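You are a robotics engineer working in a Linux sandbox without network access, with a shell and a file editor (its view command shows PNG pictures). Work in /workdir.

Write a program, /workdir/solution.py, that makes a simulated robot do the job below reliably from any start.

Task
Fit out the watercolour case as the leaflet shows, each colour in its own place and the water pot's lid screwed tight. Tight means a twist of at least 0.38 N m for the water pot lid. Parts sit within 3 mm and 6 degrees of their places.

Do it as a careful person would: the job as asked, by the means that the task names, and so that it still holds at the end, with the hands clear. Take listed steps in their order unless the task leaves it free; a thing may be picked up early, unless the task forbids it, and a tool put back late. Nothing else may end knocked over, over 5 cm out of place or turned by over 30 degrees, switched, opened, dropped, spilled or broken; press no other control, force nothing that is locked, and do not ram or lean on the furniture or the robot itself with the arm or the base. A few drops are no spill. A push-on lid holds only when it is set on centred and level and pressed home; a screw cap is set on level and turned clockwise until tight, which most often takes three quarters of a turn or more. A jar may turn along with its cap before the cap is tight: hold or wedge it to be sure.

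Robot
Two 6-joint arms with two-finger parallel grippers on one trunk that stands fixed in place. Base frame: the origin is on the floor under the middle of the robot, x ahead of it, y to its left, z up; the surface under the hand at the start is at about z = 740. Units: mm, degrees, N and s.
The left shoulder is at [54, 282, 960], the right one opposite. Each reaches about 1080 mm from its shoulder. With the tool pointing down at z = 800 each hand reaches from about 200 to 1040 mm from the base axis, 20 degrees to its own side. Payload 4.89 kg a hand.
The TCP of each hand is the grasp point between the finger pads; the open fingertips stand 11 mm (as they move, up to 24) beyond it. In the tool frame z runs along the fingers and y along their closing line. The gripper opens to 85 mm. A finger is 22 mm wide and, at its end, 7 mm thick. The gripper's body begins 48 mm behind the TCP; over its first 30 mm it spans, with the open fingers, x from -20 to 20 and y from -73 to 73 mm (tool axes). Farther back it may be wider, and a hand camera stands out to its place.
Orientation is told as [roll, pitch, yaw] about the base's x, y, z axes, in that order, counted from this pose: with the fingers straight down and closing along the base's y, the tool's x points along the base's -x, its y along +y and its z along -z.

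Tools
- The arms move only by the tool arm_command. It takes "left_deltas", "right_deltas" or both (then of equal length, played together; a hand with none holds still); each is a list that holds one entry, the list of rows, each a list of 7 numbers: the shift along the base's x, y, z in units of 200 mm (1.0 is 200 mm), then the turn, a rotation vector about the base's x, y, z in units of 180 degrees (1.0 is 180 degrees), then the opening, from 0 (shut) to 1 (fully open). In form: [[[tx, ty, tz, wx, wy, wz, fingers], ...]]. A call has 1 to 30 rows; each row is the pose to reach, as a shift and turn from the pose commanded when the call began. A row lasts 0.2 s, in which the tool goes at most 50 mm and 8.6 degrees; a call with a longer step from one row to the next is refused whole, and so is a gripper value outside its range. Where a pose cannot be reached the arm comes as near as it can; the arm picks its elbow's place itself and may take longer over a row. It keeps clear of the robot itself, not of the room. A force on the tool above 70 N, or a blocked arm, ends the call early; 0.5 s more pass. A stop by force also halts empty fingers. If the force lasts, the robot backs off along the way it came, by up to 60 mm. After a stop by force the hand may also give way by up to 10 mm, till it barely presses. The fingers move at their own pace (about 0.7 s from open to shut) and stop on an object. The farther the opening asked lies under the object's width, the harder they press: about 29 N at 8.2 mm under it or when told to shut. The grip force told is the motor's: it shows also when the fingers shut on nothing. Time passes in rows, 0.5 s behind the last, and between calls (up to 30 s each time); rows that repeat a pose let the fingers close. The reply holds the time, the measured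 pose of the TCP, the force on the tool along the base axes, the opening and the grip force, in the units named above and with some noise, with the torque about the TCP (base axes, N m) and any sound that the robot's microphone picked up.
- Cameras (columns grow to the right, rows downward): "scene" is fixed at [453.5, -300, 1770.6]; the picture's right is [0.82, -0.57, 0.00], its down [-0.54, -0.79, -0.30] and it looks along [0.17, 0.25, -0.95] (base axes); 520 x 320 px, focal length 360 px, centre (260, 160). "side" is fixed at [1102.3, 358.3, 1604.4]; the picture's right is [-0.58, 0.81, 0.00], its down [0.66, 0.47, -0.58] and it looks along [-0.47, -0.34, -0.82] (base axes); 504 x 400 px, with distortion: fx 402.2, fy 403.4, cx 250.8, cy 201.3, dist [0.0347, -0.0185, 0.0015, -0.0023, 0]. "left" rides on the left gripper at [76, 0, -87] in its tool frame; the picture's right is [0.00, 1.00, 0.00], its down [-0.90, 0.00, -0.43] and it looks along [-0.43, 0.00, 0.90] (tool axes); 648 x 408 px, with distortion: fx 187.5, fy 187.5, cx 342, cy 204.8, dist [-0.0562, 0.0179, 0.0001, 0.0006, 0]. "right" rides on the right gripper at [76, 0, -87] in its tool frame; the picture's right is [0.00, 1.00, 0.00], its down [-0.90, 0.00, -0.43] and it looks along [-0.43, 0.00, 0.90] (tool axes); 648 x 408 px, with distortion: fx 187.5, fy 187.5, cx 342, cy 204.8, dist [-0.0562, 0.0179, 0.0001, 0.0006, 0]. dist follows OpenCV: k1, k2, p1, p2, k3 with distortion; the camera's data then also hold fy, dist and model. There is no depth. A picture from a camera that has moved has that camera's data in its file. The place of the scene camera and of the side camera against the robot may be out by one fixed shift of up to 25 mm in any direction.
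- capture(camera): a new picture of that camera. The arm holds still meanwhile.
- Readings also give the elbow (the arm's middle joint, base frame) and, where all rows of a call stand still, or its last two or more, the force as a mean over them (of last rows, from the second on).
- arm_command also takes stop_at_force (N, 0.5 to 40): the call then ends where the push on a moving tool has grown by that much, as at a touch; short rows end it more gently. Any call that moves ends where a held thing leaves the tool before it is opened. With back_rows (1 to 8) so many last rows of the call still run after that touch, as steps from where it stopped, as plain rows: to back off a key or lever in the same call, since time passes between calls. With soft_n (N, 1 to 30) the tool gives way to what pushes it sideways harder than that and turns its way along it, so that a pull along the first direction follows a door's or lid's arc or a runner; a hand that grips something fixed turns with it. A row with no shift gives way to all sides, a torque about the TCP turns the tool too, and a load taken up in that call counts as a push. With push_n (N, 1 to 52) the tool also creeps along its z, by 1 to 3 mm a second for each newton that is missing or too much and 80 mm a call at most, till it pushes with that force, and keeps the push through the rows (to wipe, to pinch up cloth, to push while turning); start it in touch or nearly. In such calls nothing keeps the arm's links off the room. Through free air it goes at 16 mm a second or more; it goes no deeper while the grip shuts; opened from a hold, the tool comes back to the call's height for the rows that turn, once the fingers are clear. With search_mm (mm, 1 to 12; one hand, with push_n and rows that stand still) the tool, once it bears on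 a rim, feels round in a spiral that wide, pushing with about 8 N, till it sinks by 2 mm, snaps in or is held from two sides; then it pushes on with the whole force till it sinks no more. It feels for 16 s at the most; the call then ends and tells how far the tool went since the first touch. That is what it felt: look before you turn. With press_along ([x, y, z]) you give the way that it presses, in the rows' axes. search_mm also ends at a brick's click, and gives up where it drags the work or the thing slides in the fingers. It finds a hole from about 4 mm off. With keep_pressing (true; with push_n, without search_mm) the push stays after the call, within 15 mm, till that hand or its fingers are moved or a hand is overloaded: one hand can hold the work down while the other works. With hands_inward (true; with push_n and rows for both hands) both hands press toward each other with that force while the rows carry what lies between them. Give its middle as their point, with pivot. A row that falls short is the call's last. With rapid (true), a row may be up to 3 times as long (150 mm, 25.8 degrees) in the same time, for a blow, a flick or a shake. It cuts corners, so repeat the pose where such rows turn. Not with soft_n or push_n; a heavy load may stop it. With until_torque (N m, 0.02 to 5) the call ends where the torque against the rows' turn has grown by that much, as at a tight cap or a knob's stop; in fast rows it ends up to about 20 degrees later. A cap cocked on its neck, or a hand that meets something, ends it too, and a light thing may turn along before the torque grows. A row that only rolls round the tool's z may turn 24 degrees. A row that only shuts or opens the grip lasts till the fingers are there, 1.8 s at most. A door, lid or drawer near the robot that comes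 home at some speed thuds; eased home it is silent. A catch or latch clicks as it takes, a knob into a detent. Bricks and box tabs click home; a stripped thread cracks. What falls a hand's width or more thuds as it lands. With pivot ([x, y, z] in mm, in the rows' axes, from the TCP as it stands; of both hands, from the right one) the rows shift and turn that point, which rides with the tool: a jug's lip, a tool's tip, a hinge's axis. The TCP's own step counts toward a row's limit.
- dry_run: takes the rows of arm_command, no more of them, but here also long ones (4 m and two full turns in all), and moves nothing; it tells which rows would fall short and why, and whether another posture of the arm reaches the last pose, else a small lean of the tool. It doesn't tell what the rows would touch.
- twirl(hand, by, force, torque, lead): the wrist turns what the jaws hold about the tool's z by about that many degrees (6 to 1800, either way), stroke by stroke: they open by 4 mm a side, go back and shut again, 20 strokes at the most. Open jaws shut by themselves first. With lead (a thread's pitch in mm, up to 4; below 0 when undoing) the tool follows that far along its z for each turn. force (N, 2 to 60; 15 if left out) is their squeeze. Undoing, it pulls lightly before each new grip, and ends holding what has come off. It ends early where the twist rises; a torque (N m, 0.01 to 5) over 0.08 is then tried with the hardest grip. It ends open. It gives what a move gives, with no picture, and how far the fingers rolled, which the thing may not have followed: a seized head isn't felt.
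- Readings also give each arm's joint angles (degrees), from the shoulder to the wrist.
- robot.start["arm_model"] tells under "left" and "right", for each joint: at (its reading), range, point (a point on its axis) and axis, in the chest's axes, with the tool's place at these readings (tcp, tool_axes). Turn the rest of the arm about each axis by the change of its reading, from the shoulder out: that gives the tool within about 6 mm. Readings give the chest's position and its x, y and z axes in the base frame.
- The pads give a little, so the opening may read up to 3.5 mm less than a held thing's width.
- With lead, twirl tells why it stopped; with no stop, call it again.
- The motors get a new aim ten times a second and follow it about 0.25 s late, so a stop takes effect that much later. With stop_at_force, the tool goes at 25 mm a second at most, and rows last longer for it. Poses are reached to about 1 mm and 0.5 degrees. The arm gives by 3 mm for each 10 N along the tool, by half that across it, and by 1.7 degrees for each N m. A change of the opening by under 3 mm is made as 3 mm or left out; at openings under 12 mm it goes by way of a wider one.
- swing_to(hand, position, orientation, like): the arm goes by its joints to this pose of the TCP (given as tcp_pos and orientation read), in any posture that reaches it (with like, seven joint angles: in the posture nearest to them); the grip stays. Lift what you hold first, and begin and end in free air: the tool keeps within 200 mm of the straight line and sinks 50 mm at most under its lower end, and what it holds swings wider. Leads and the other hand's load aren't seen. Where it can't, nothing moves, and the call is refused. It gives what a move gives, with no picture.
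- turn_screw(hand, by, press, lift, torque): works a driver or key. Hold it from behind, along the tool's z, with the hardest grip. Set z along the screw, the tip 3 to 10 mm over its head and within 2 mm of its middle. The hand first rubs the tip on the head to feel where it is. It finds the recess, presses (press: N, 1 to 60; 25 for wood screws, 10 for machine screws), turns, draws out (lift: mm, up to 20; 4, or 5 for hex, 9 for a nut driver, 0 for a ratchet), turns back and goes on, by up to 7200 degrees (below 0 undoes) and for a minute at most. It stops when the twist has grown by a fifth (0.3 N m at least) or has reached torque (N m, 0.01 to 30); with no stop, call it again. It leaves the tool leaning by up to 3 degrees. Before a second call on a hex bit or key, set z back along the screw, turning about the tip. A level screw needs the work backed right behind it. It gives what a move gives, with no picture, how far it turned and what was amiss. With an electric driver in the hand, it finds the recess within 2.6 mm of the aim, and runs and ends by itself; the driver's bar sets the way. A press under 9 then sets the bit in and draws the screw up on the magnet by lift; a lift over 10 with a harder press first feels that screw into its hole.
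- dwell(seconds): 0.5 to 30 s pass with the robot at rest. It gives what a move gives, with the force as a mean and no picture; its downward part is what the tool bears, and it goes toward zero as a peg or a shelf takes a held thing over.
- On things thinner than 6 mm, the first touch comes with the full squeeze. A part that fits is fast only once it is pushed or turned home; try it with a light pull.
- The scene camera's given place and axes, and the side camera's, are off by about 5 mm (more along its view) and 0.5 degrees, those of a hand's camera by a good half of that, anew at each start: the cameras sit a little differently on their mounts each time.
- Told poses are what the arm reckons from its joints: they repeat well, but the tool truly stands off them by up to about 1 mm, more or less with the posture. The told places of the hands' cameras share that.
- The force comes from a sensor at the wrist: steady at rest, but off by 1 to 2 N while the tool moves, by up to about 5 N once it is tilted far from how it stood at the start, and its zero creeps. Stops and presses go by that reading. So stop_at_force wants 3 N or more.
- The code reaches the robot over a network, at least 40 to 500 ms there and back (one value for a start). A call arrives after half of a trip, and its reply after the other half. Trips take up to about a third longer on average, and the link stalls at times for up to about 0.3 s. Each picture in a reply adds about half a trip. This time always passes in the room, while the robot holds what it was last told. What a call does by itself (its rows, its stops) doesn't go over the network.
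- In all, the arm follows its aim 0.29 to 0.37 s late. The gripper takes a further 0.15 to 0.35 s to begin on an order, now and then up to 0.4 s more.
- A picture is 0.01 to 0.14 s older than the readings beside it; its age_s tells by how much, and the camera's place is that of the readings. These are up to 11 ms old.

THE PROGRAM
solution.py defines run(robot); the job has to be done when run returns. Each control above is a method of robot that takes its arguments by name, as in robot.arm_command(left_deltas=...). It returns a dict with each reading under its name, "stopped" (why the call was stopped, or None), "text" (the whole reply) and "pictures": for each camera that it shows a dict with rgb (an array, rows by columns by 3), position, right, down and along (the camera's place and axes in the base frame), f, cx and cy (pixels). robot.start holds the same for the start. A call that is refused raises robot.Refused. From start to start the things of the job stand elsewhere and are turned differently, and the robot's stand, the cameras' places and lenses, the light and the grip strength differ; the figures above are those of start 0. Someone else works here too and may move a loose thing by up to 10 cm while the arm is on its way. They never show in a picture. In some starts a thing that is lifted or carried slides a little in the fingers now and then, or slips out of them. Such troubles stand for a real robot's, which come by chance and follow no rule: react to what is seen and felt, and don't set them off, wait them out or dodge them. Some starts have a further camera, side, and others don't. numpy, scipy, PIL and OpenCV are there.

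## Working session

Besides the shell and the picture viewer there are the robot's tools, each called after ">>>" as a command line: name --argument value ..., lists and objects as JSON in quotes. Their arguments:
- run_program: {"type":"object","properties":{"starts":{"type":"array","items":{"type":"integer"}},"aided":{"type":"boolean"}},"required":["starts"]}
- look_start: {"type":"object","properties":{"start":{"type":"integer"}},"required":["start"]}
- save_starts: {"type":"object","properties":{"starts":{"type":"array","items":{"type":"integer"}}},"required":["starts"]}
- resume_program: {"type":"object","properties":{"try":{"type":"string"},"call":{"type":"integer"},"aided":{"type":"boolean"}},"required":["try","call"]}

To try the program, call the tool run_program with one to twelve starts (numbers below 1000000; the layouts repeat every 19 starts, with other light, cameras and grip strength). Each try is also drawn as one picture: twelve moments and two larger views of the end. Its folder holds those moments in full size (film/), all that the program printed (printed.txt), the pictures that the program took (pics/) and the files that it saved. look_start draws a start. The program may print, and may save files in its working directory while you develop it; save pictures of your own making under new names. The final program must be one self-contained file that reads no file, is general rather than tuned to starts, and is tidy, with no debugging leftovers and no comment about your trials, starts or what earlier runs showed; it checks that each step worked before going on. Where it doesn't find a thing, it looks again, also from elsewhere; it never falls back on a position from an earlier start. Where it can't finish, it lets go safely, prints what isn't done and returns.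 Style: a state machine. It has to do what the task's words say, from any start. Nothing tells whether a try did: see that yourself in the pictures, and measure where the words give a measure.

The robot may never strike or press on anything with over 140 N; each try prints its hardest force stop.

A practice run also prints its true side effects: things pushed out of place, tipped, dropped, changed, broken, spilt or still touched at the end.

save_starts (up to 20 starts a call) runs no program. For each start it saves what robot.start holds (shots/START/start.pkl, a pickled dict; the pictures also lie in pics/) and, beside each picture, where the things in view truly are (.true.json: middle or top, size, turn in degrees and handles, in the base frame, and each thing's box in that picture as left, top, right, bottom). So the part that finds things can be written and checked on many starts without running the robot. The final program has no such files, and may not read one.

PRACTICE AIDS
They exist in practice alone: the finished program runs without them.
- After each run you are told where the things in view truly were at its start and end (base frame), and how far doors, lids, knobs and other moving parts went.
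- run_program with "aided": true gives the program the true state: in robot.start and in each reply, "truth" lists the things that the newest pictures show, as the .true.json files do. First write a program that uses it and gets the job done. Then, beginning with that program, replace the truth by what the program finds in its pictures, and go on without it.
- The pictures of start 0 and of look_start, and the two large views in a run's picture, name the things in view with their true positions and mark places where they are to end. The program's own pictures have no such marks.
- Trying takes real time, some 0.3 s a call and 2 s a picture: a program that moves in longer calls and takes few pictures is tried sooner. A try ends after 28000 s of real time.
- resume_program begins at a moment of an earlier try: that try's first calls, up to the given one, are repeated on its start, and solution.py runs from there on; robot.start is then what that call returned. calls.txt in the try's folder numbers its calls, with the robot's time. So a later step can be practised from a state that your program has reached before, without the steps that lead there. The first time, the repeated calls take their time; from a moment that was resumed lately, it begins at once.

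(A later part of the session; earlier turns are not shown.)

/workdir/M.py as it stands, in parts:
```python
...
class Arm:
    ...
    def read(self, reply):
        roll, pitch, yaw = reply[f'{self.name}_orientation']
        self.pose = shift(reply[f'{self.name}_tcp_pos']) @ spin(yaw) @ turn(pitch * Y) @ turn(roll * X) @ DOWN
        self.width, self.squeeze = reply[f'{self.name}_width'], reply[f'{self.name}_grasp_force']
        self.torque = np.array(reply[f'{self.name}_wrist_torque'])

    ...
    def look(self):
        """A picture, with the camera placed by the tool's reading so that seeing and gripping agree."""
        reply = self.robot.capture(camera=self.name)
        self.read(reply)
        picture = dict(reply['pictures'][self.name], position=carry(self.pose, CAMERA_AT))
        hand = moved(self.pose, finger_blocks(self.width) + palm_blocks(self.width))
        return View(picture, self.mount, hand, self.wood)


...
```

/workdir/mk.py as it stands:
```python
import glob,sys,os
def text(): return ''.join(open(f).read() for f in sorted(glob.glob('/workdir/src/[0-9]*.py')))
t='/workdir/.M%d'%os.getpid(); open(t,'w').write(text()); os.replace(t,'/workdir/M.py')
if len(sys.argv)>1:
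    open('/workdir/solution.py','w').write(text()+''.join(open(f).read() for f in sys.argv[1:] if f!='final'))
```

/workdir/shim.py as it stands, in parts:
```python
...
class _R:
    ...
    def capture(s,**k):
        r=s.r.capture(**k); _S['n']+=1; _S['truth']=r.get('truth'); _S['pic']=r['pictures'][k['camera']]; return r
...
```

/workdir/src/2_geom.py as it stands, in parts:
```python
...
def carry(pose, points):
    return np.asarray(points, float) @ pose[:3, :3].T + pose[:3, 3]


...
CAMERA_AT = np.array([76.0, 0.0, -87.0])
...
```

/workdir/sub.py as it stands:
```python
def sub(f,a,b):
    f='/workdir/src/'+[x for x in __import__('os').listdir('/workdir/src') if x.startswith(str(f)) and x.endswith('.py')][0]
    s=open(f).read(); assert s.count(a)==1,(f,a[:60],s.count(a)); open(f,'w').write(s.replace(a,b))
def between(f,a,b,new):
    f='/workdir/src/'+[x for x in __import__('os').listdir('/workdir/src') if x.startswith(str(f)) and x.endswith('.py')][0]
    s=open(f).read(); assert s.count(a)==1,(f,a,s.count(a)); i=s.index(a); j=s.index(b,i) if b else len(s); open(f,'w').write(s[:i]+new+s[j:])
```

```bash
cd /workdir && cat src/9_job.py
```

```text
# ---------------------------------------------------------------- the job

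MOST_SETBACKS, MOST_TRIES, MOST_SEARCHES, MOST_PROBES = 40, 20, 4, 16
TIGHT = 0.55


class Job:
    """The state machine: each state is a method that gives the next state, or None at the end."""

    def __init__(self, robot):
        self.arms = self.left, self.right = Arm(robot, 'left'), Arm(robot, 'right')
        self.scene = self.part = self.plan = self.lid_plan = self.clamp = self.unsure_at = self.gripped_at = None
        self.holding = False
        self.setbacks = self.searches = self.inspections = 0

    def run(self):
        state = self.set_up
        while state:
            try:
                state = state()
            except Setback as setback:
                print(f'Setback{f" with the {self.part.step.name}" if self.part else ""}: {setback}')
                self.setbacks += 1
                if self.setbacks > MOST_SETBACKS + 3:
                    break
                state = self.recover if self.scene else self.set_up
        undone = [part.step.name for part in self.scene.parts if not part.seated] if self.scene else ['everything']
        print(f'Not done: {", ".join(undone)}.' if undone else 'The case is fitted out.')

    # ------------------------------------------------------------ moving about

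    def move(self, arm, goal, extra=()):
        """Takes an arm to a goal, with what it holds and round all that is known."""
        carrying = self.holding and arm is self.plan.arm
        load = carry(inverse(self.plan.grip.pose), skin(self.part.kind.body, 12.0)) if carrying else ()
        obstacles = self.scene.obstacles(but=self.part if self.holding else None, extra=extra)
        arm.go(*route(arm, goal, self.scene.station[2, 3], obstacles, load))

    def park(self, arm):
        place = shift(480, 520 * arm.side, 1050) @ DOWN
        if distance(arm.aim, place) > 10:
            self.move(arm, place) if self.scene else arm.go(place)

    def travel(self, arm, goal):
        self.park(self.right if arm is self.left else self.left)
        self.move(arm, goal)

    def tour(self, arm, points, height):
        """Pictures of points, which are given in the station's frame."""
        views = []
        arm.opening = FULL_OPENING
        for x, y in points:
            tool = vantage(arm, carry(self.scene.station, [x, y, 0]), height, self.scene.obstacles())
            if tool is not None:
                self.travel(arm, tool)
                views.append(arm.look())
        return views

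    def sweep(self, arm, height=210, offset=0):
        """Pictures of an arm's half of the table."""
        rows = [(-110, y) for y in (60, 190, 320, 450)] + [(60, y) for y in (450, 320, 190, 60)]
        return self.tour(arm, [(x + offset / 2, arm.side * (y - offset)) for x, y in rows], height)

    def views_of(self, pose, reach, height):
        """Pictures from round a place."""
        x, y, _ = place_of(inverse(self.scene.station) @ pose)
        arm = min(self.arms, key=lambda a: np.linalg.norm(a.shoulder - place_of(pose)))
        return self.tour(arm, [(min(x + reach * i, 90), y + 1.2 * reach * j)
                               for i, j in ((-1, -1), (-1, 1), (1, 1), (1, -1))], height)

    # ------------------------------------------------------------ finding things

    def find_case(self, arm):
        views = []
        for x, y in ((560, 150), (620, -40), (700, 60)):
            arm.go(shift(x, y * arm.side, 1150 + 0.5 * (x - 560)) @ DOWN @ shift(-CAMERA_AT))
            views.append(arm.look())
            for guess in itertools.islice(spot(CASE, views, (350, 1050, -500, 500), MAT_HEIGHT, range(-180, 180, 4), 3), 3):
                case, share = fit(CASE, guess, views, [20, 20, 6, 0.01, 0.01, 5], reaches=(5, 4, 3, 2, 2))
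                if share > 0.4:
                    return put_at(case, [*case[:2, 3], MAT_HEIGHT])
        raise Setback('the case is not in sight')

    def study_case(self, arm, case):
        """Calibrates the arm's camera on the case and notes the mat's colour; gives the case and the pictures."""
        views, s = [], arm.side
        for x, y, z, heading, lean in ((-50, 20, 200, 0, (0, 0)), (-20, 60, 200, -100, (0, 0)), (-20, -20, 200, 70, (0, 0)),
                                       (-130, 40, 180, -20, (0, -25)), (-40, 140, 200, 0, (-25 * s, 0))):
            arm.go(arm.drawn_in(shift(place_of(case) + [x, y * s, z]) @ turn([*lean, 0]) @ spin(heading * s)
                                @ DOWN @ shift(-CAMERA_AT)))
            views.append(arm.look())
        case, arm.mount, share = calibrate(case, views)
        if share < 0.4:
            raise Setback('the case was not seen clearly')
        mat = carry(case, [[x, s * y, 0] for x in range(-160, 80, 12) for y in range(170, 410, 12)])
        arm.wood = np.median(np.vstack([sample(view.rgb, view.project(mat[view.sees(mat)])[0]) for view in views]), 0)
        for view in views:
            view.wood = arm.wood
        return case, views

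    def set_up(self):
        self.scene, views = None, []
        self.park(self.right)
        case = self.find_case(self.left)
        for arm in self.arms:
            if self.scene:
                self.park(self.left)
            case, pictures = self.study_case(arm, case)
            self.scene = Scene(midway(self.scene.case, case) if self.scene else case)
            views += pictures + self.sweep(arm)
        self.scene.survey(views)
        return self.choose

    def seek(self):
        """Looks round the place of a setback, or else over the whole table, each time from elsewhere."""
        if self.unsure_at is not None:
            place, self.unsure_at = self.unsure_at, None
            views = self.views_of(place, 55, 190)
        else:
            self.searches += 1
            height, offset = ((190, 40), (160, -20), (220, 65))[self.searches % 3]
            views = [view for arm in self.arms for view in self.sweep(arm, height, offset)]
        self.scene.follow_case(self.scene.best_views(views, self.scene.case))
        self.scene.survey(views)
        return self.choose

    # ------------------------------------------------------------ taking a part

    def next_part(self):
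        """The leaflet's next part; but before any pan is seated, all pans are to show their colour."""
        loose = [part for part in self.scene.parts if not part.seated]
        doubtful = [part for part in loose if part.pose is not None and part.is_doubtful()]
        return doubtful[0] if doubtful and loose[0].kind is PAN else loose[0]

    def choose(self):
        if self.setbacks >= MOST_SETBACKS:
            return self.finish
        if self.unsure_at is not None:
            return self.seek
        if all(part.seated for part in self.scene.parts):
            return self.inspect
        self.part = part = self.next_part()
        missing = any(other.pose is None for other in self.scene.parts)
        if self.searches < (MOST_SEARCHES if part.pose is None or part.is_miscast() else missing):
            return self.seek
        part.tries += 1
        return self.finish if part.pose is None or part.tries > MOST_TRIES else self.look

    def make_plan(self):
        part, planner = self.part, Planner(self.scene, self.arms, self.part)
        self.plan = (not part.is_doubtful() and planner.direct(part.pose)) or planner.detour(part.pose)
        if not self.plan:
            self.scene.refute(part)
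            raise Setback('no way to take it')
        return self.plan.arm, part.pose @ self.plan.grip.pose @ shift(-HOVER * Z)

    def look(self):
        """Measures the part from beside and from above the place of the grip."""
        part, scene = self.part, self.scene
        arm, hover = self.make_plan()
        arm.opening, obstacles, views = self.plan.grip.opening, scene.obstacles(), []
        asides = [shift(20 * Z) @ hover @ shift(x, y, 0) for x, y in ((-95, 35), (-95, -35), (0, 75), (0, -75), (50, 0))]
        asides.append(shift(-60, 0, 40) @ hover)
        asides = (arm.drawn_in(tool) for tool in asides)
        for tool in [*itertools.islice((t for t in asides if arm.reaches(t) and arm.room(t, obstacles, 15) >= 15), 1), hover]:
            self.travel(arm, tool)
            views.append(arm.look())
        sighting = scene.sight(part, part.pose, views)
        if sighting.share < LEAST_SHARE + 0.07:
            self.unsure_at = part.pose
            scene.refute(part)
            raise Setback('it is not where it was seen')
        part.take(sighting)
        scene.deal_colours()
        part.seated = part.is_ready() and scene.is_seated(part, views)
        if part.seated or part is not self.next_part():
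            return self.choose
        if part.is_doubtful() and tilt_of(part.pose) < 8 and Planner(scene, self.arms, part).peep(part.pose):
            return self.peep
        taker, start = self.make_plan()
        return self.take if taker is arm and distance(start, hover) < 15 and angle_apart(start, hover) < 25 else self.choose

    def peep(self):
        """Tells a pan of white paint from one that lies upside down."""
        pan = self.part
        arm, tool = Planner(self.scene, self.arms, pan).peep(pan.pose)
        self.travel(arm, tool)
        view = arm.look()
        pose, share = fit(PAN.shape, pan.pose, [view], [1, 1, 0.01, 0.01, 0.01, 2], reaches=(6, 4, 3))
        if share > 0.2:
            pan.shadows[0] = rim_shadow(pose, view)
            if not pan.shows_cake():
                pan.turn_over()
            self.scene.deal_colours()
        return self.choose

    def holds(self):
        arm, grip, kind = self.plan.arm, self.plan.grip, self.part.kind
        return -kind.give < arm.width - grip.width < 2.5

    def grasp(self, arm, grip):
        part, tool = self.part, self.part.pose @ grip.pose
        arm.opening = grip.opening
        self.move(arm, tool @ shift((10 - HOVER) * Z))
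        if arm.feel(tool, 16, 2.5, 6) and np.linalg.norm(place_of(tool - arm.pose)) > 2:
            arm.withdraw(-35 * tool[:3, 2])
            trouble = 'the fingers met something'
        else:
            arm.set_jaws(grip.width - part.kind.squeeze)
            if self.holds():
                return
            self.let_go(arm, grip.opening)
            trouble = 'the grip missed'
        part.misses.append(tool)
        self.unsure_at = part.pose
        raise Setback(trouble)

    def take(self):
        """Grips the part and lifts it; a round part is first centred by a grip across the one that counts."""
        part, (arm, grip, _, seats) = self.part, self.plan
        if seats and part.kind.is_round and tilt_of(part.pose) < 3:
            planner = Planner(self.scene, self.arms, part)
            crosswise = (grip._replace(pose=spin(yaw) @ grip.pose) for yaw in (90, -90, 75, -75, 60, -60))
            for across in itertools.islice((g for g in crosswise if planner.can_take(arm, g, part.pose)), 1):
                self.grasp(arm, across)
                self.let_go(arm, across.opening)
        self.grasp(arm, grip)
        self.holding = True
        self.gripped_at = self.in_hand(arm.look()) if seats else None
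        arm.withdraw(40 * Z)
        return self.clamp_pot if seats and part.kind is SHUT_POT and not part.is_tight else self.bring

    def in_hand(self, view):
        arm, grip, _, _ = self.plan
        return seat_in_hand(self.part.shape(), arm.pose @ inverse(grip.pose), arm.pose, view)

    def let_go(self, arm, opening):
        arm.set_jaws(opening)
        self.holding = False
        arm.withdraw(HOVER * Z)

    # ------------------------------------------------------------ putting it down

    def bring(self):
        """Takes the part over its target; over a seat, looks at the case and at how the part sits in the hand."""
        part, scene, (arm, grip, target, seats) = self.part, self.scene, self.plan
        self.travel(arm, shift(25 * Z) @ target @ grip.pose)
        if not self.holds():
            raise Setback('it left the fingers')
        if not seats:
            return self.lay
        view = arm.look()
        if not scene.follow_case([view]):
            self.unsure_at = scene.case
            raise Setback('the case is not where it was')
        held_at = self.in_hand(view)
        if None not in (held_at, self.gripped_at) and abs(held_at - self.gripped_at) > 3.5:
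            raise Setback('it slid in the fingers')
        self.plan = Plan(arm, grip, Planner(scene, self.arms, part).seat_for(arm, grip), True)
        if self.plan.target is None:
            raise Setback('its seat is out of reach')
        if np.linalg.norm(place_of(shift(25 * Z) @ self.plan.target @ grip.pose - arm.pose)) > 12:
            part.tries += 1
            return self.bring if part.tries <= MOST_TRIES else self.recover
        return self.set_lid_on if part.kind is LID else self.seat

    def lower(self, depth):
        """Lowers the part on its target till it touches; gives how far above the target it then is."""
        arm, grip, target, _ = self.plan
        tool = target @ grip.pose
        arm.go(shift(18 * Z) @ tool)
        arm.feel(shift(-depth * Z) @ tool, 8 + depth, 1, 4)
        return arm.pose[2, 3] - tool[2, 3]

    def lay(self):
        part, (arm, grip, target, _) = self.part, self.plan
        self.lower(3)
        part.pose = lying_flat(part.kind, target, [self.scene.station[2, 3]])
        self.let_go(arm, grip.width + RELEASE_GAP)
        return self.choose

    def seat(self):
        part, (arm, grip, target, _) = self.part, self.plan
        height = self.lower(3)
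        if height > part.kind.rim:
            arm.press([arm.aim] * 3, 8, search_mm=4)
            height = arm.pose[2, 3] - (target @ grip.pose)[2, 3]
        if height > part.kind.rim:
            arm.withdraw(30 * Z)
            self.unsure_at = target
            raise Setback('it does not go into its seat')
        part.pose = target
        self.let_go(arm, grip.width + RELEASE_GAP)
        return self.check

    def check(self):
        """Makes sure that the part lies in its seat; a rail, which will bear the pans, is seen from all sides."""
        part, scene = self.part, self.scene
        part.seated = True
        if part.kind is RAIL or not scene.is_seated(part, [self.plan.arm.look()]):
            self.unsure_at = part.pose
            self.seek()
        if not part.seated:
            raise Setback('it does not lie in its seat')
        self.searches = 0
        return self.choose

    # ------------------------------------------------------------ the lid

    def set_lid_on(self):
        """Sets the lid on the pot; where it comes down on the rim, the tilting torque tells which way the neck is."""
        arm, grip, target, _ = self.plan
        tool = target @ grip.pose
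        arm.go(shift(18 * Z) @ tool)
        idle, rim = arm.idle_torque(), -np.inf
        for _ in range(MOST_PROBES):
            arm.go(shift(5 * Z) @ tool)
            if not arm.feel(shift(-10 * Z) @ tool, 15, 1, 4):
                arm.withdraw(35 * Z)
                self.unsure_at = target
                raise Setback('the pot is not under it')
            rim = max(rim, arm.pose[2, 3])
            lever = np.cross(Z, arm.press([arm.aim] * 6, 12) - idle)
            if arm.pose[2, 3] < max(tool[2, 3] - 4.2, rim - 3.8):
                return self.start_thread
            tool = shift(place_of(arm.pose - tool) * [1, 1, 0] + 0.7 * unit(lever)) @ tool
            arm.go(shift(4 * Z) @ arm.aim)
        return self.lift_pot

    def start_thread(self):
        """Turns the lid on while the pot stands in its ring, with the tool in line with the pot."""
        arm, grip, target, _ = self.plan
        tool = target @ grip.pose
        if distance(arm.pose, tool) > 1.8:
            arm.set_jaws(grip.opening)
            arm.go(put_at(tool, [*tool[:2, 3], arm.pose[2, 3]]))
            arm.set_jaws(grip.width - LID.squeeze)
        arm.press([arm.aim @ spin(yaw) for yaw in np.arange(7.5, 211, 7.5)], 10)
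        return self.lift_pot

    def lift_pot(self):
        """Lifts the lid; that the pot hangs on it shows when the other hand takes hold."""
        arm, grip, _, _ = self.lid_plan = self.plan
        self.part.pose = arm.pose @ inverse(grip.pose)
        self.part = self.scene.join(self.part)
        self.plan = Plan(arm, grip._replace(pose=inverse(self.part.pose) @ arm.pose), None, False)
        arm.withdraw(60 * Z)
        return self.clamp_pot

    def hand_blocks(self, arm):
        return moved(arm.aim, palm_blocks(FULL_OPENING) + HOUSING + moved(inverse(self.plan.grip.pose), SHUT_POT.body))

    def clamp_pot(self):
        """The left hand takes the pot that hangs from the right."""
        left, right, grip = self.left, self.right, self.plan.grip
        left.opening = 56
        clamp = plan_clamp(Planner(self.scene, self.arms, self.part), left, right, grip)
        if not clamp:
            raise Setback('no room for both hands')
        tool = clamp.pot @ grip.pose
        self.travel(right, spin_about(tool, np.mean(clamp.headings) - heading_of(tool)))
        if not self.holds():
            raise Setback('it left the fingers')
        self.move(left, clamp.holder @ shift(-100 * Z), self.hand_blocks(right))
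        self.clamp = clamp
        if left.feel(clamp.holder, 30, 3, 6):
            raise Setback('the left fingers met something')
        left.set_jaws(0)
        if left.width < 25:
            self.part, self.plan, self.unsure_at = self.scene.split(self.part), self.lid_plan, self.scene.seat(self.part)
            raise Setback('the pot does not hang on it')
        return self.tighten

    def tighten(self):
        """Turns the lid stroke by stroke till the twist is well over what counts as tight."""
        arm, (first, last) = self.right, self.clamp.headings
        place = place_of(arm.aim) + 2.5 * Z
        for stroke in range(16):
            begin, end = (shift(place - min(1.5, 0.25 * stroke) * Z) @ spin(yaw) @ DOWN for yaw in (first, last))
            arm.set_jaws(50)
            arm.go(begin)
            arm.set_jaws(0)
            if not self.holds():
                raise Setback('the lid is not between the fingers')
            slack = arm.torque[2]
            if arm.play(arm.line(begin, end, 45, 5) + [end], until_torque=0.15):
                while abs(arm.torque[2] - slack) < TIGHT and wrap(heading_of(arm.aim) - last) > 0:
                    arm.play([arm.aim @ spin(2)] * 2)
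                if abs(arm.torque[2] - slack) >= TIGHT:
                    self.part.is_tight = True
                    return self.hand_back
        raise Setback('the lid does not get tight')

    def unclamp(self):
        self.left.set_jaws(56)
        self.left.withdraw(-100 * self.left.aim[:3, 2])
        self.clamp = None
        self.move(self.left, shift(480, 520, 1050) @ DOWN, self.hand_blocks(self.right))

    def hand_back(self):
        """The right hand takes the shut pot over, to put it back into its ring."""
        arm, clamp = self.right, self.clamp
        arm.set_jaws(50)
        arm.go(put_at(spin(np.mean(clamp.headings)) @ DOWN, place_of(arm.aim)))
        arm.set_jaws(0)
        grip = self.plan.grip._replace(pose=inverse(clamp.pot) @ arm.pose)
        self.plan = Plan(arm, grip, Planner(self.scene, self.arms, self.part).seat_for(arm, grip), True)
        self.unclamp()
        self.gripped_at = None
        if self.plan.target is None:
            raise Setback('no way back to the ring')
        return self.bring

    # ------------------------------------------------------------ setbacks and the end

    def recover(self):
        """Lays down what is still held, or notes where it was lost; then looks round there."""
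        if self.clamp:
            self.right.set_jaws(0)
            if not self.holds():
                self.left.feel(shift(-100 * Z) @ self.left.aim, 50, 2, 4)
            self.unclamp()
        if self.holding:
            part, (arm, grip, _, _) = self.part, self.plan
            arm.play([arm.aim])
            part.pose = arm.pose @ inverse(grip.pose)
            if self.holds():
                planner = Planner(self.scene, self.arms, part)
                rests = itertools.chain.from_iterable(planner.rests(arm, grip, roll) for roll in (0, 90, -90, 180))
                self.plan = Plan(arm, grip, next(rests, [None])[0], False)
                if self.plan.target is not None and self.setbacks <= MOST_SETBACKS + 1:
                    return self.bring
                arm.feel(shift(-200 * Z) @ arm.aim, 200, 3, 4)
            self.unsure_at, part.pose = part.pose, None
            self.let_go(arm, grip.opening)
        return self.choose

    def inspect(self):
        """Looks the whole case over once more."""
        self.part, self.unsure_at, self.inspections = None, self.scene.case, self.inspections + 1
        self.seek()
        return self.finish if all(part.seated for part in self.scene.parts) or self.inspections > 3 else self.choose

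    def finish(self):
        for arm in self.arms:
            self.park(arm)
        return None


def run(robot):
    Job(robot).run()
```

```bash
cd /workdir && python - <<'E'
from sub import *
sub(7,'''        reply = self.robot.capture(camera=self.name)
        self.read(reply)
        picture = dict(reply['pictures'][self.name], position=carry(self.pose, CAMERA_AT))
''','''        picture = self.robot.capture(camera=self.name)['pictures'][self.name]
        picture = dict(picture, position=carry(self.pose, CAMERA_AT))
''')
E
python mk.py shim.py; cat src/1_head.py src/2_geom.py src/3_shapes.py; cat shim.py
```

```text
"""Fits out the watercolour case in the order that its leaflet shows.

Units are mm, degrees and N. A pose is a 4 x 4 matrix in the robot's base frame.
"""
import functools
import itertools
from collections import namedtuple

import cv2
import numpy as np
from scipy.ndimage import map_coordinates
from scipy.optimize import linear_sum_assignment
from scipy.spatial import ConvexHull
from scipy.spatial.transform import Rotation


# ---------------------------------------------------------------- geometry

X, Y, Z = np.eye(3)


def unit(v):
    v = np.asarray(v, float)
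    return v / (np.linalg.norm(v, axis=-1, keepdims=True) + 1e-12)


def shift(*xyz):
    pose = np.eye(4)
    pose[:3, 3] = np.hstack(xyz)
    return pose


def turn(vector):
    pose = np.eye(4)
    pose[:3, :3] = Rotation.from_rotvec(vector, degrees=True).as_matrix()
    return pose


def spin(degrees):
    return turn(Z * degrees)


def spin_about(pose, degrees):
    """The pose, turned about the upright through its origin."""
    return put_at(spin(degrees) @ pose, place_of(pose))


def inverse(pose):
    return np.linalg.inv(pose)


def carry(pose, points):
    return np.asarray(points, float) @ pose[:3, :3].T + pose[:3, 3]


def place_of(pose):
    return pose[..., :3, 3]


def put_at(pose, position):
    pose = pose.copy()
    pose[:3, 3] = position
    return pose


def turn_of(pose):
    return Rotation.from_matrix(pose[:3, :3]).as_rotvec(degrees=True)


def yaw_of(pose):
    return np.degrees(np.arctan2(pose[1, 0] - pose[0, 1], pose[0, 0] + pose[1, 1]))


def angle_between(a, b):
    return np.degrees(np.arccos(np.clip(unit(a) @ unit(b), -1, 1)))


def tilt_of(pose):
    return angle_between(pose[:3, 2], Z)


def angle_apart(a, b):
    return np.linalg.norm(turn_of(inverse(a) @ b))


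def swing(a, b):
    """The shortest turn that takes direction a to direction b."""
    return turn(unit(np.cross(a, b)) * angle_between(a, b))


def midway(a, b):
    return put_at(a @ turn(turn_of(inverse(a) @ b) / 2), place_of(a + b) / 2)


def wrap(degrees, period=360):
    return (degrees + period / 2) % period - period / 2


def distance(a, b):
    """Horizontal distance of two poses."""
    return np.linalg.norm(a[:2, 3] - b[:2, 3])


def block(x0, x1, y0, y1, z0, z1):
    """A box as (pose of its middle, half sizes)."""
    low, high = np.array([x0, y0, z0], float), np.array([x1, y1, z1], float)
    return shift((low + high) / 2), np.abs(high - low) / 2


def moved(pose, blocks):
    return [(pose @ middle, half) for middle, half in blocks]


def corners(middle, half):
    return carry(middle, np.array(list(itertools.product((-1, 1), repeat=3))) * half)


def skin(blocks, spacing):
    """Points on the faces of boxes."""
    points = []
    for middle, half in blocks:
        axes = [np.linspace(-1, 1, int(np.ceil(2 * h / spacing)) + 1) for h in half]
        grid = np.stack(np.meshgrid(*axes), -1).reshape(-1, 3)
        points.append(carry(middle, grid[np.abs(grid).max(1) == 1] * half))
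    return np.vstack(points)


class Obstacles:
    """Boxes to keep clear of."""

    def __init__(self, blocks):
        self.middles = np.array([middle for middle, _ in blocks])
        self.halves = np.array([half for _, half in blocks])
        self.extents = np.einsum('nij,nj->ni', np.abs(self.middles[:, :3, :3]), self.halves)

    def gap(self, points, limit):
        """Least distance from the points to the boxes, up to a limit; below zero inside one."""
        points, places = np.atleast_2d(points), place_of(self.middles)
        apart = np.maximum(points.min(0) - places, places - points.max(0)) - self.extents
        near = apart.max(1) < limit
        out = np.abs((points - places[near, None]) @ self.middles[near, :3, :3]) - self.halves[near, None]
        away = np.linalg.norm(np.maximum(out, 0), axis=2) + np.minimum(out.max(2), 0)
        return away.min(initial=limit)

    def clear(self, points, margin):
        return self.gap(points, margin) >= margin


def hidden(eye, points, blocks):
    """Which of the sight lines from the eye to the points pass through a box."""
    if not blocks or not len(points):
        return np.zeros(len(points), bool)
    middles = np.array([b[0] for b in blocks])
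    halves = np.array([b[1] for b in blocks])[:, None]
    start = (eye - place_of(middles))[:, None] @ middles[:, :3, :3]
    way = (points - eye) @ middles[:, :3, :3] + 1e-9
    a, b = (-halves - start) / way, (halves - start) / way
    enter, leave = np.minimum(a, b).max(2), np.maximum(a, b).min(2)
    return ((enter < leave) & (enter < 1) & (leave > 0)).any(0)


# ---------------------------------------------------------------- the gripper

DOWN = turn(180 * Y)
CAMERA_AT = np.array([76.0, 0.0, -87.0])
FULL_OPENING = 85.0
HOUSING = [block(38, 102, -26, 26, -124, -74), block(-44, 44, -44, 44, -292, -150)]


def fingertip(width):
    """How far the fingertips stand beyond the TCP at this opening."""
    return 24.3 - 57.15 + np.sqrt(57.15 ** 2 - (width / 2 - 5.5) ** 2)


def finger_blocks(width):
    tip, y = fingertip(width), width / 2
    return [block(-11, 11, s * y, s * (y + thickness), tip - back, tip - front)
            for s in (1, -1) for thickness, front, back in ((7, 0, 7), (13.5, 7, 41))]


def palm_blocks(width):
    tip, y, span = fingertip(width), width / 2, 62 + 0.13 * width
    return [block(-19, 19, s * (y + 1), s * (y + 34), tip - 60, tip - 41) for s in (1, -1)] \
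        + [block(-20, 20, -span, span, -85, -40), block(-38, 38, -42, 42, -150, -72)]


@functools.lru_cache(maxsize=None)
def finger_points(opening, width):
    """Points on the fingers as they go from an opening to a width."""
    return skin(finger_blocks(opening) + finger_blocks(width), 4.0)


@functools.lru_cache(maxsize=None)
def palm_points(opening):
    """Points on the hand behind its fingers."""
    return skin(palm_blocks(opening) + HOUSING, 18.0)


@functools.lru_cache(maxsize=None)
def hand_points(opening):
    return np.vstack([skin(finger_blocks(opening), 12.0), palm_points(opening)])


def heading_of(tool):
    """The tool's yaw, once it is stood upright."""
    return yaw_of(swing(tool[:3, 2], -Z) @ tool @ DOWN)

# ---------------------------------------------------------------- shapes

def circle(radius, sides=24):
    angles = np.arange(sides) * 2 * np.pi / sides
    return radius * np.c_[np.cos(angles), np.sin(angles)]


def rectangle(x, y):
    return np.array([[x, y], [-x, y], [-x, -y], [x, -y]], float)


def stack(*layers):
    """The corners of a convex body, from (outline, height) pairs."""
    return np.vstack([np.c_[outline, np.full(len(outline), z)] for outline, z in layers])


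def ridges(vertices, spacing, most=80):
    """Samples on the edges of a convex piece: point, tangent and both faces' normals."""
    hull = ConvexHull(vertices)
    samples = []
    for a, neighbours in enumerate(hull.neighbors):
        for k, b in enumerate(neighbours):
            n1, n2 = hull.equations[[a, b], :3]
            if a < b and n1 @ n2 < 0.9999:
                p, q = vertices[np.delete(hull.simplices[a], k)]
                count = np.clip(round(np.linalg.norm(q - p) / spacing), 1, most)
                samples += [[p + (q - p) * (i + 0.5) / count, unit(np.cross(n1, n2)), n1, n2]
                            for i in range(count)]
    return np.array(samples)


def decal(outline, z, spacing):
    """Samples round a dark patch on a top face; the outline runs anticlockwise."""
    samples = []
    for p, q in zip(outline, np.roll(outline, -1, 0)):
        count = max(1, round(np.linalg.norm(q - p) / spacing))
        samples += [[[*(p + (q - p) * (i + 0.5) / count), z], [*unit(p - q), 0], Z, Z]
                    for i in range(count)]
    return np.array(samples)


class Shape:
    """The edges that a part shows, and the tint that sets it off from what lies round it."""

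    def __init__(self, tint, solid, patches=(), shading=0.0, blocks=()):
        samples = np.vstack([solid, *patches])
        self.tint, self.shading, self.blocks = tint, shading, list(blocks)
        self.points, self.tangents = samples[:, 0], samples[:, 1]
        self.normals = samples[:, 2:].swapaxes(0, 1)
        self.values = np.ones((2, len(samples)))
        self.values[1, len(solid):] = 0

    def steps(self, poses, eye, every=1):
        """For each pose and sample the expected step in tint across the edge; 0 if unseen."""
        local = np.einsum('hji,hj->hi', poses[:, :3, :3], eye - place_of(poses))
        grazing = 0.06 * np.linalg.norm(local, axis=1, keepdims=True)
        seen = []
        for normals, values in zip(self.normals[:, ::every], self.values[:, ::every]):
            facing = local @ normals.T - (self.points[::every] * normals).sum(1) > grazing
            seen.append(facing * values * (1 + self.shading * poses[:, 2, :3] @ normals.T))
        step = seen[0] - seen[1]
        return np.sign(step) * (np.abs(step) > 0.25)


def box_edges(*profile):
    """The edges of a box-like body, from (half length, half width, height) triples."""
    return ridges(stack(*((rectangle(x, y), z) for x, y, z in profile)), 3.0, 18)


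def round_edges(*profile):
    """The edges of a round body, from (radius, height) pairs."""
    return ridges(stack(*((circle(radius), z) for radius, z in profile)), 4.0)


# ---------------------------------------------------------------- the kit and its leaflet

# The case's frame: origin in the middle of its underside, x to its back, y to its left.
FLOOR = 8.0
RAIL_ROWS, RAIL_Y, CELL_PITCH = (45.0, -16.0), 55.5, 26.0
SPONGE_AT, DISH_AT, RING_AT = (46.0, -56.3), (-17.0, -88.2), (46.0, -114.2)
FORK_X, FORK_YS = -64.0, (-20.0, 60.0)
CASE_WALLS = [wall for s in (1, -1) for wall in (block(s * 84.4, s * 92, -153, 153, 0, 18),
                                                 block(-92, 92, s * 145.1, s * 153, 0, 18))]


def case_blocks():
    blocks = list(CASE_WALLS)
    for s in (1, -1):
        for x in RAIL_ROWS:
            y = RAIL_Y + s * 80.9
            blocks.append(block(x - 22.8, x + 22.8, y, y + s * 3.7, FLOOR, 13))
            blocks += [block(x + q * 19.15, x + q * 22.85, y, y - s * 14.6, FLOOR, 13) for q in (1, -1)]
        for (x, y), a, b in ((SPONGE_AT, 20.75, 13.7), (DISH_AT, 20.75, 26.75)):
            blocks += [block(x + s * a, x + s * (a + 2.8), y - b - 2.8, y + b + 2.8, FLOOR, 12),
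                       block(x - a - 2.8, x + a + 2.8, y + s * b, y + s * (b + 2.8), FLOOR, 12)]
        blocks += [block(FORK_X + s * 6, FORK_X + s * 10, y - 4, y + 4, FLOOR, 22) for y in FORK_YS]
    blocks += [block(FORK_X - 10, FORK_X + 10, y - 4, y + 4, FLOOR, 14) for y in FORK_YS]
    for k in range(16):
        blocks += moved(shift(RING_AT, 0) @ spin(22.5 * k), [block(19.8, 23.5, -4.6, 4.6, FLOOR, 15)])
    return blocks


def case_shape():
    blocks = case_blocks()
    samples = np.vstack([ridges(corners(*b), 4.0) for b in blocks])
    samples[:, 0, 2] = np.maximum(samples[:, 0, 2], FLOOR) + 0.8
    inside = (np.abs(samples[:, 0, 0]) < 85) & (np.abs(samples[:, 0, 1]) < 146)
    return Shape('wood', samples[inside], blocks=blocks)


CASE = case_shape()
CASE_OUTLINE = block(-92, 92, -153, 153, 0, 60)
CASE_FLOOR = block(-92, 92, -153, 153, 0, FLOOR)

# The work station, in the frame of the case as it stands on its mat at first.
MAT_HEIGHT, MAT_THICKNESS, REST_HEIGHT = 749.0, 9.0, 8.7
TABLE = block(-202, 230, -535, 535, -50, -MAT_THICKNESS)
MAT = block(-174, 105, -431, 431, -MAT_THICKNESS, 0)
LEAFLET_STAND = moved(shift(118.5, 0, 1) @ turn(20 * Y), [block(0, 80, -262, 158, -12, 310)]) \
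    + [block(130, 300, -262, 158, -MAT_THICKNESS, 30)]
TUB = block(119, 300, 216, 502, -MAT_THICKNESS, 64)
BRUSH_REST = [block(-154, -133, y - 4, y + 4, 0, 22) for y in (-30, 49)]
FURNITURE = LEAFLET_STAND + [TUB] + BRUSH_REST


# Hues: ranges of green to red, of blue to red and of blue itself, as logarithms and against the mat's.
ANY = (-9, 9)
ANY_HUE = (ANY, ANY, ANY)
GREY, WHITE = ((-0.05, 0.5), (0.1, 0.9), ANY), ((-0.05, 0.5), (0.1, 0.9), (0.25, 9))
BLUE, YELLOW, RED = ((0.2, 9), (0.55, 9), ANY), ((-0.3, 0.3), (-9, -0.2), ANY), ((-9, -0.35), (-9, 0.1), ANY)


class Kind:
    """A sort of part. Its origin is in its middle, z points up and the fingers close along y.

    depth: how far beyond its middle the fingertips go. offsets: where along x it may be held.
    leans: how far the tool may lean on it while it is seated. turns: the yaws that seat it alike,
    or for a round part the tool's headings. squeeze: how far under its width the jaws are sent,
    give: how far under it they may then stand. rim: from what height over its seat on it is caught.
    """

    def __init__(self, size, shape, hues, depth, offsets=(0,), leans=15, turns=(0, 180), squeeze=10,
                 give=4.5, rim=2.5, is_round=False, body=None):
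        self.size, self.shape, self.hues = np.array(size, float), shape, hues
        self.depth, self.offsets, self.leans, self.turns = depth, offsets, leans, turns
        self.squeeze, self.give, self.rim, self.is_round = squeeze, give, rim, is_round
        half = self.size / 2
        if is_round:
            self.body = [(spin(yaw), half * [1, 0.58, 1]) for yaw in (0, 60, 120)]
        else:
            self.body = [body or (np.eye(4), half)]

    def height(self, poses):
        """How far the middle lies above the lowest point in these attitudes."""
        up = np.abs(poses[..., 2, :3])
        if self.is_round:
            return (np.hypot(up[..., 0], up[..., 1]) * self.size[0] + up[..., 2] * self.size[2]) / 2
        return up @ self.size / 2


PAN_EDGES = box_edges((9.7, 15.2, -4.5), (9.7, 15.2, 6))
PAINTED_PAN = Shape('white', PAN_EDGES, [decal(rectangle(7.8, 13.3), 6.2, 3.0)], shading=0.7)
POT_EDGES = round_edges((19.3, -19), (19.3, 4), (16.3, 21))
HANDLE_EDGES = ridges(stack((circle(3, 12), -62), (circle(5, 12), -35), (circle(5, 12), 62))[:, [2, 0, 1]], 4.0)
ANY_HEADING = (0, 30, -30, 60, -60, 90, -90)

RAIL = Kind((161, 37, 8), Shape('grey', box_edges((80.5, 18.5, 1), (80.5, 18.5, 2.5), (78, 17, 5))), GREY, 2.0,
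            offsets=(0, 20, -20, 40, -40, 55, -55))
PAN = Kind((19, 30, 14), Shape('white', PAN_EDGES, shading=0.7), ANY_HUE, 0.5, leans=5)
SPONGE = Kind((40, 26, 20), Shape('yellow', box_edges((19.3, 12.3, -9), (19.7, 13, 9.5))), YELLOW, 3.0, give=9.5)
DISH = Kind((52, 40, 15), Shape('white', box_edges((24, 18, -7.5), (26, 20, 7.5)), shading=0.7), WHITE, 1.5,
            offsets=(0, 10, -10))
POT = Kind((38.6, 38.6, 42), Shape('cool', POT_EDGES, [decal(circle(13.3), 21, 4.0)]), GREY, 7.0,
           turns=ANY_HEADING, rim=4.5, is_round=True)
LID = Kind((40.6, 40.6, 13), Shape('cool', round_edges((19.8, -6.5), (20.3, 6))), BLUE, 3.5,
           leans=0, turns=(110, 90), is_round=True)
SHUT_POT = Kind((40.6, 40.6, 45), Shape('cool', round_edges((19.3, -20.5), (20.3, 9.5), (20.3, 22))), BLUE, -15.0,
                leans=0, turns=ANY_HEADING, rim=4.0, is_round=True)
BRUSH = Kind((124, 10, 10), Shape('red', HANDLE_EDGES), RED, 4.0, offsets=(12, 0, 24), turns=(0,),
             body=block(-62, 112, -5, 5, -5, 5))

# The paints in the leaflet's order, each with its colour as a multiple of the mat's.
PAINTS = {'white': (1.56, 1.86, 2.29), 'yellow': (1.75, 1.69, 0.56), 'orange': (1.76, 1.00, 0.54),
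          'red': (1.38, 0.41, 0.48), 'pink': (1.61, 1.05, 1.76), 'purple': (0.87, 0.57, 1.61),
          'blue': (0.41, 0.63, 1.94), 'teal': (0.37, 1.36, 1.70), 'green': (0.53, 1.19, 0.57),
          'beige': (1.49, 1.43, 1.16), 'brown': (0.92, 0.68, 0.60), 'black': (0.40, 0.43, 0.53)}
SHADED_WHITE = (1.5, 1.62, 1.85)
PALE = [list(PAINTS).index(colour) for colour in ('white', 'beige')]
BLANK_COSTS = np.array([0.0] + [1.0] * (len(PAINTS) - 1))

Step = namedtuple('Step', 'name kind seat')


def leaflet():
    """The parts in the order of the leaflet, each with its pose in the case."""
    steps = [Step(f'{row} rail', RAIL, shift(x, RAIL_Y, FLOOR + 4) @ spin(90))
             for row, x in zip(('back', 'front'), RAIL_ROWS)]
    for number, colour in enumerate(PAINTS):
        cell = RAIL_ROWS[number // 6], RAIL_Y + (2.5 - number % 6) * CELL_PITCH
        steps.append(Step(f'{colour} pan', PAN, shift(cell, FLOOR + 10) @ spin(90)))
    return steps + [Step('sponge', SPONGE, shift(SPONGE_AT, FLOOR + 10)),
                    Step('dish', DISH, shift(DISH_AT, FLOOR + 7.5) @ spin(90)),
                    Step('water pot', POT, shift(RING_AT, FLOOR + 21)),
                    Step('lid', LID, shift(RING_AT, FLOOR + 48.5)),
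                    Step('brush', BRUSH, shift(FORK_X, 32.3, 19) @ spin(-90))]


LEAFLET = leaflet()
SHUT_POT_STEP = Step('shut water pot', SHUT_POT, shift(RING_AT, FLOOR + SHUT_POT.size[2] / 2))


# ======== dev shim
import pickle as _pk, time as _tm, traceback as _tb
_log=open('log.txt','w'); _V=[]; _S={'state':'','t':0,'truth':{},'n':0}
def _L(*a): print('%6.1f'%_S['t'],*a,file=_log,flush=True)
def _p(T): return 'None' if T is None else '(%.1f %.1f %.1f|t%.1f y%.1f)'%(*place_of(T),tilt_of(T),yaw_of(T))
def _t(T): return '(%.1f %.1f %.1f|t%.1f h%.1f)'%(*place_of(T),angle_between(T[:3,2],-Z),heading_of(T))
class _R:
    def __init__(s,r): s.r=r; s.start=r.start; s.Refused=r.Refused
    def arm_command(s,**k):
        h='left' if 'left_deltas' in k else 'right'; r=s.r.arm_command(**k); _S['t']=r['t']; _S['n']+=1; rows=k[h+'_deltas'][0]
        _L('   #%d'%_S['n'],h[0],len(rows),{a:b for a,b in k.items() if 'deltas' not in a} or '','o%.0f'%(rows[-1][6]*85),r[h+'_tcp_pos'],r[h+'_orientation'],'F',r[h+'_force'],'T',r[h+'_wrist_torque'],'w',r[h+'_width'],r[h+'_grasp_force'],r['stopped'] or '',
           ' '.join(l for l in r['text'].split('\n') if any(w in l for w in('sound','search','short','felt','heard','note'))))
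        return r
    def capture(s,**k):
        r=s.r.capture(**k); _S['n']+=1; _S['truth']=r.get('truth'); _S['pic']=r['pictures'][k['camera']]; return r
_look=Arm.look
def _lk(a):
    v=_look(a); j=_S['job']; p=j.part; sc=j.scene
    _V.append(dict(note=_S.get('note'),n=_S['n'],hand=a.name,pic={**{k:x for k,x in _S['pic'].items() if k!='rgb'},'position':place_of(v.told)},mount=a.mount,wood=a.wood,tool=a.pose,width=a.width,state=_S['state'],truth=_S['truth'],
        part=p and p.step.name,case=sc and sc.case,station=sc and sc.station,parts=sc and [(q.step.name,q.pose,q.seated,q.paint) for q in sc.parts],plan=j.plan and (j.plan.grip.pose,j.plan.target,j.plan.seats)))
    _L('   #%d pic'%_S['n'],a.name); _pk.dump(_V,open('V.pkl','wb')); return v
Arm.look=_lk
_tk=Part.take
def _take(p,s): p.share=s.share; _tk(p,s)
Part.take=_take
def _near(T):
    c=[t for t in (_S['truth'] or []) if 'case' not in t['name']]
    if not c or T is None: return ''
    t=min(c,key=lambda t:np.linalg.norm(t['centre']-place_of(T))); e=place_of(T)-t['centre']
    return 'TRUE %s e%s t%s y%s'%(t['name'],e.round(1),t['tilt'],t['yaw']) if np.linalg.norm(e)<25 else ''
def _wrap(name):
    f=getattr(Job,name)
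    def g(j):
        _S['state']=name; _L(name,j.part and j.part.step.name,'cpu%.0f'%_tm.process_time())
        try: r=f(j)
        except Setback as e: _L('  SETBACK',e); raise
        if name in('set_up','seek'):
            _L('  case',_p(j.scene.case),'mounts',[place_of(a.mount).round(1) for a in j.arms])
            for q in j.scene.parts: _L('    ',q.step.name,_p(q.pose),'%.2f'%getattr(q,'share',0),'?' if q.is_doubtful() else '','S' if q.seated else '')
        if name=='look': _L('  seen',_p(j.part.pose),'%.2f'%j.part.share,_near(j.part.pose),'plan',j.plan.arm.name,j.plan.seats,_t(j.part.pose@j.plan.grip.pose),'>',_t(j.plan.target@j.plan.grip.pose),'w%.0f/%.0f'%j.plan.grip[1:])
        if name=='peep': _L('  shadows',j.part.shadows)
        return r
    setattr(Job,name,g)
for _n in 'set_up seek look peep take bring lay seat check set_lid_on start_thread lift_pot clamp_pot tighten hand_back recover inspect finish'.split(): _wrap(_n)
_ih=Job.in_hand
def _in_hand(j,v):
    r=_ih(j,v); T=j.plan.arm.pose@inverse(j.plan.grip.pose)
    if _S['state']=='bring': _L('  held',j.gripped_at and round(j.gripped_at,1),r and round(r,1),_near(T),'case',_p(j.scene.case))
    return r
Job.in_hand=_in_hand
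_lw=Job.lower
def _lower(j,d):
    h=_lw(j,d); _L('  height %.1f'%h); return h
Job.lower=_lower
_is=Scene.is_seated
def _iss(s,p,v):
    r=_is(s,p,v)
    if not r and p.seated: _L('  NOTSEATED',p.step.name,len(v))
    return r
Scene.is_seated=_iss
def run(robot):
    j=_S['job']=Job(_R(robot))
    try: j.run()
    except Exception: _L(_tb.format_exc()); print(_tb.format_exc()[-600:])
    print('t',_S['t'],'cpu',round(_tm.process_time()))
```

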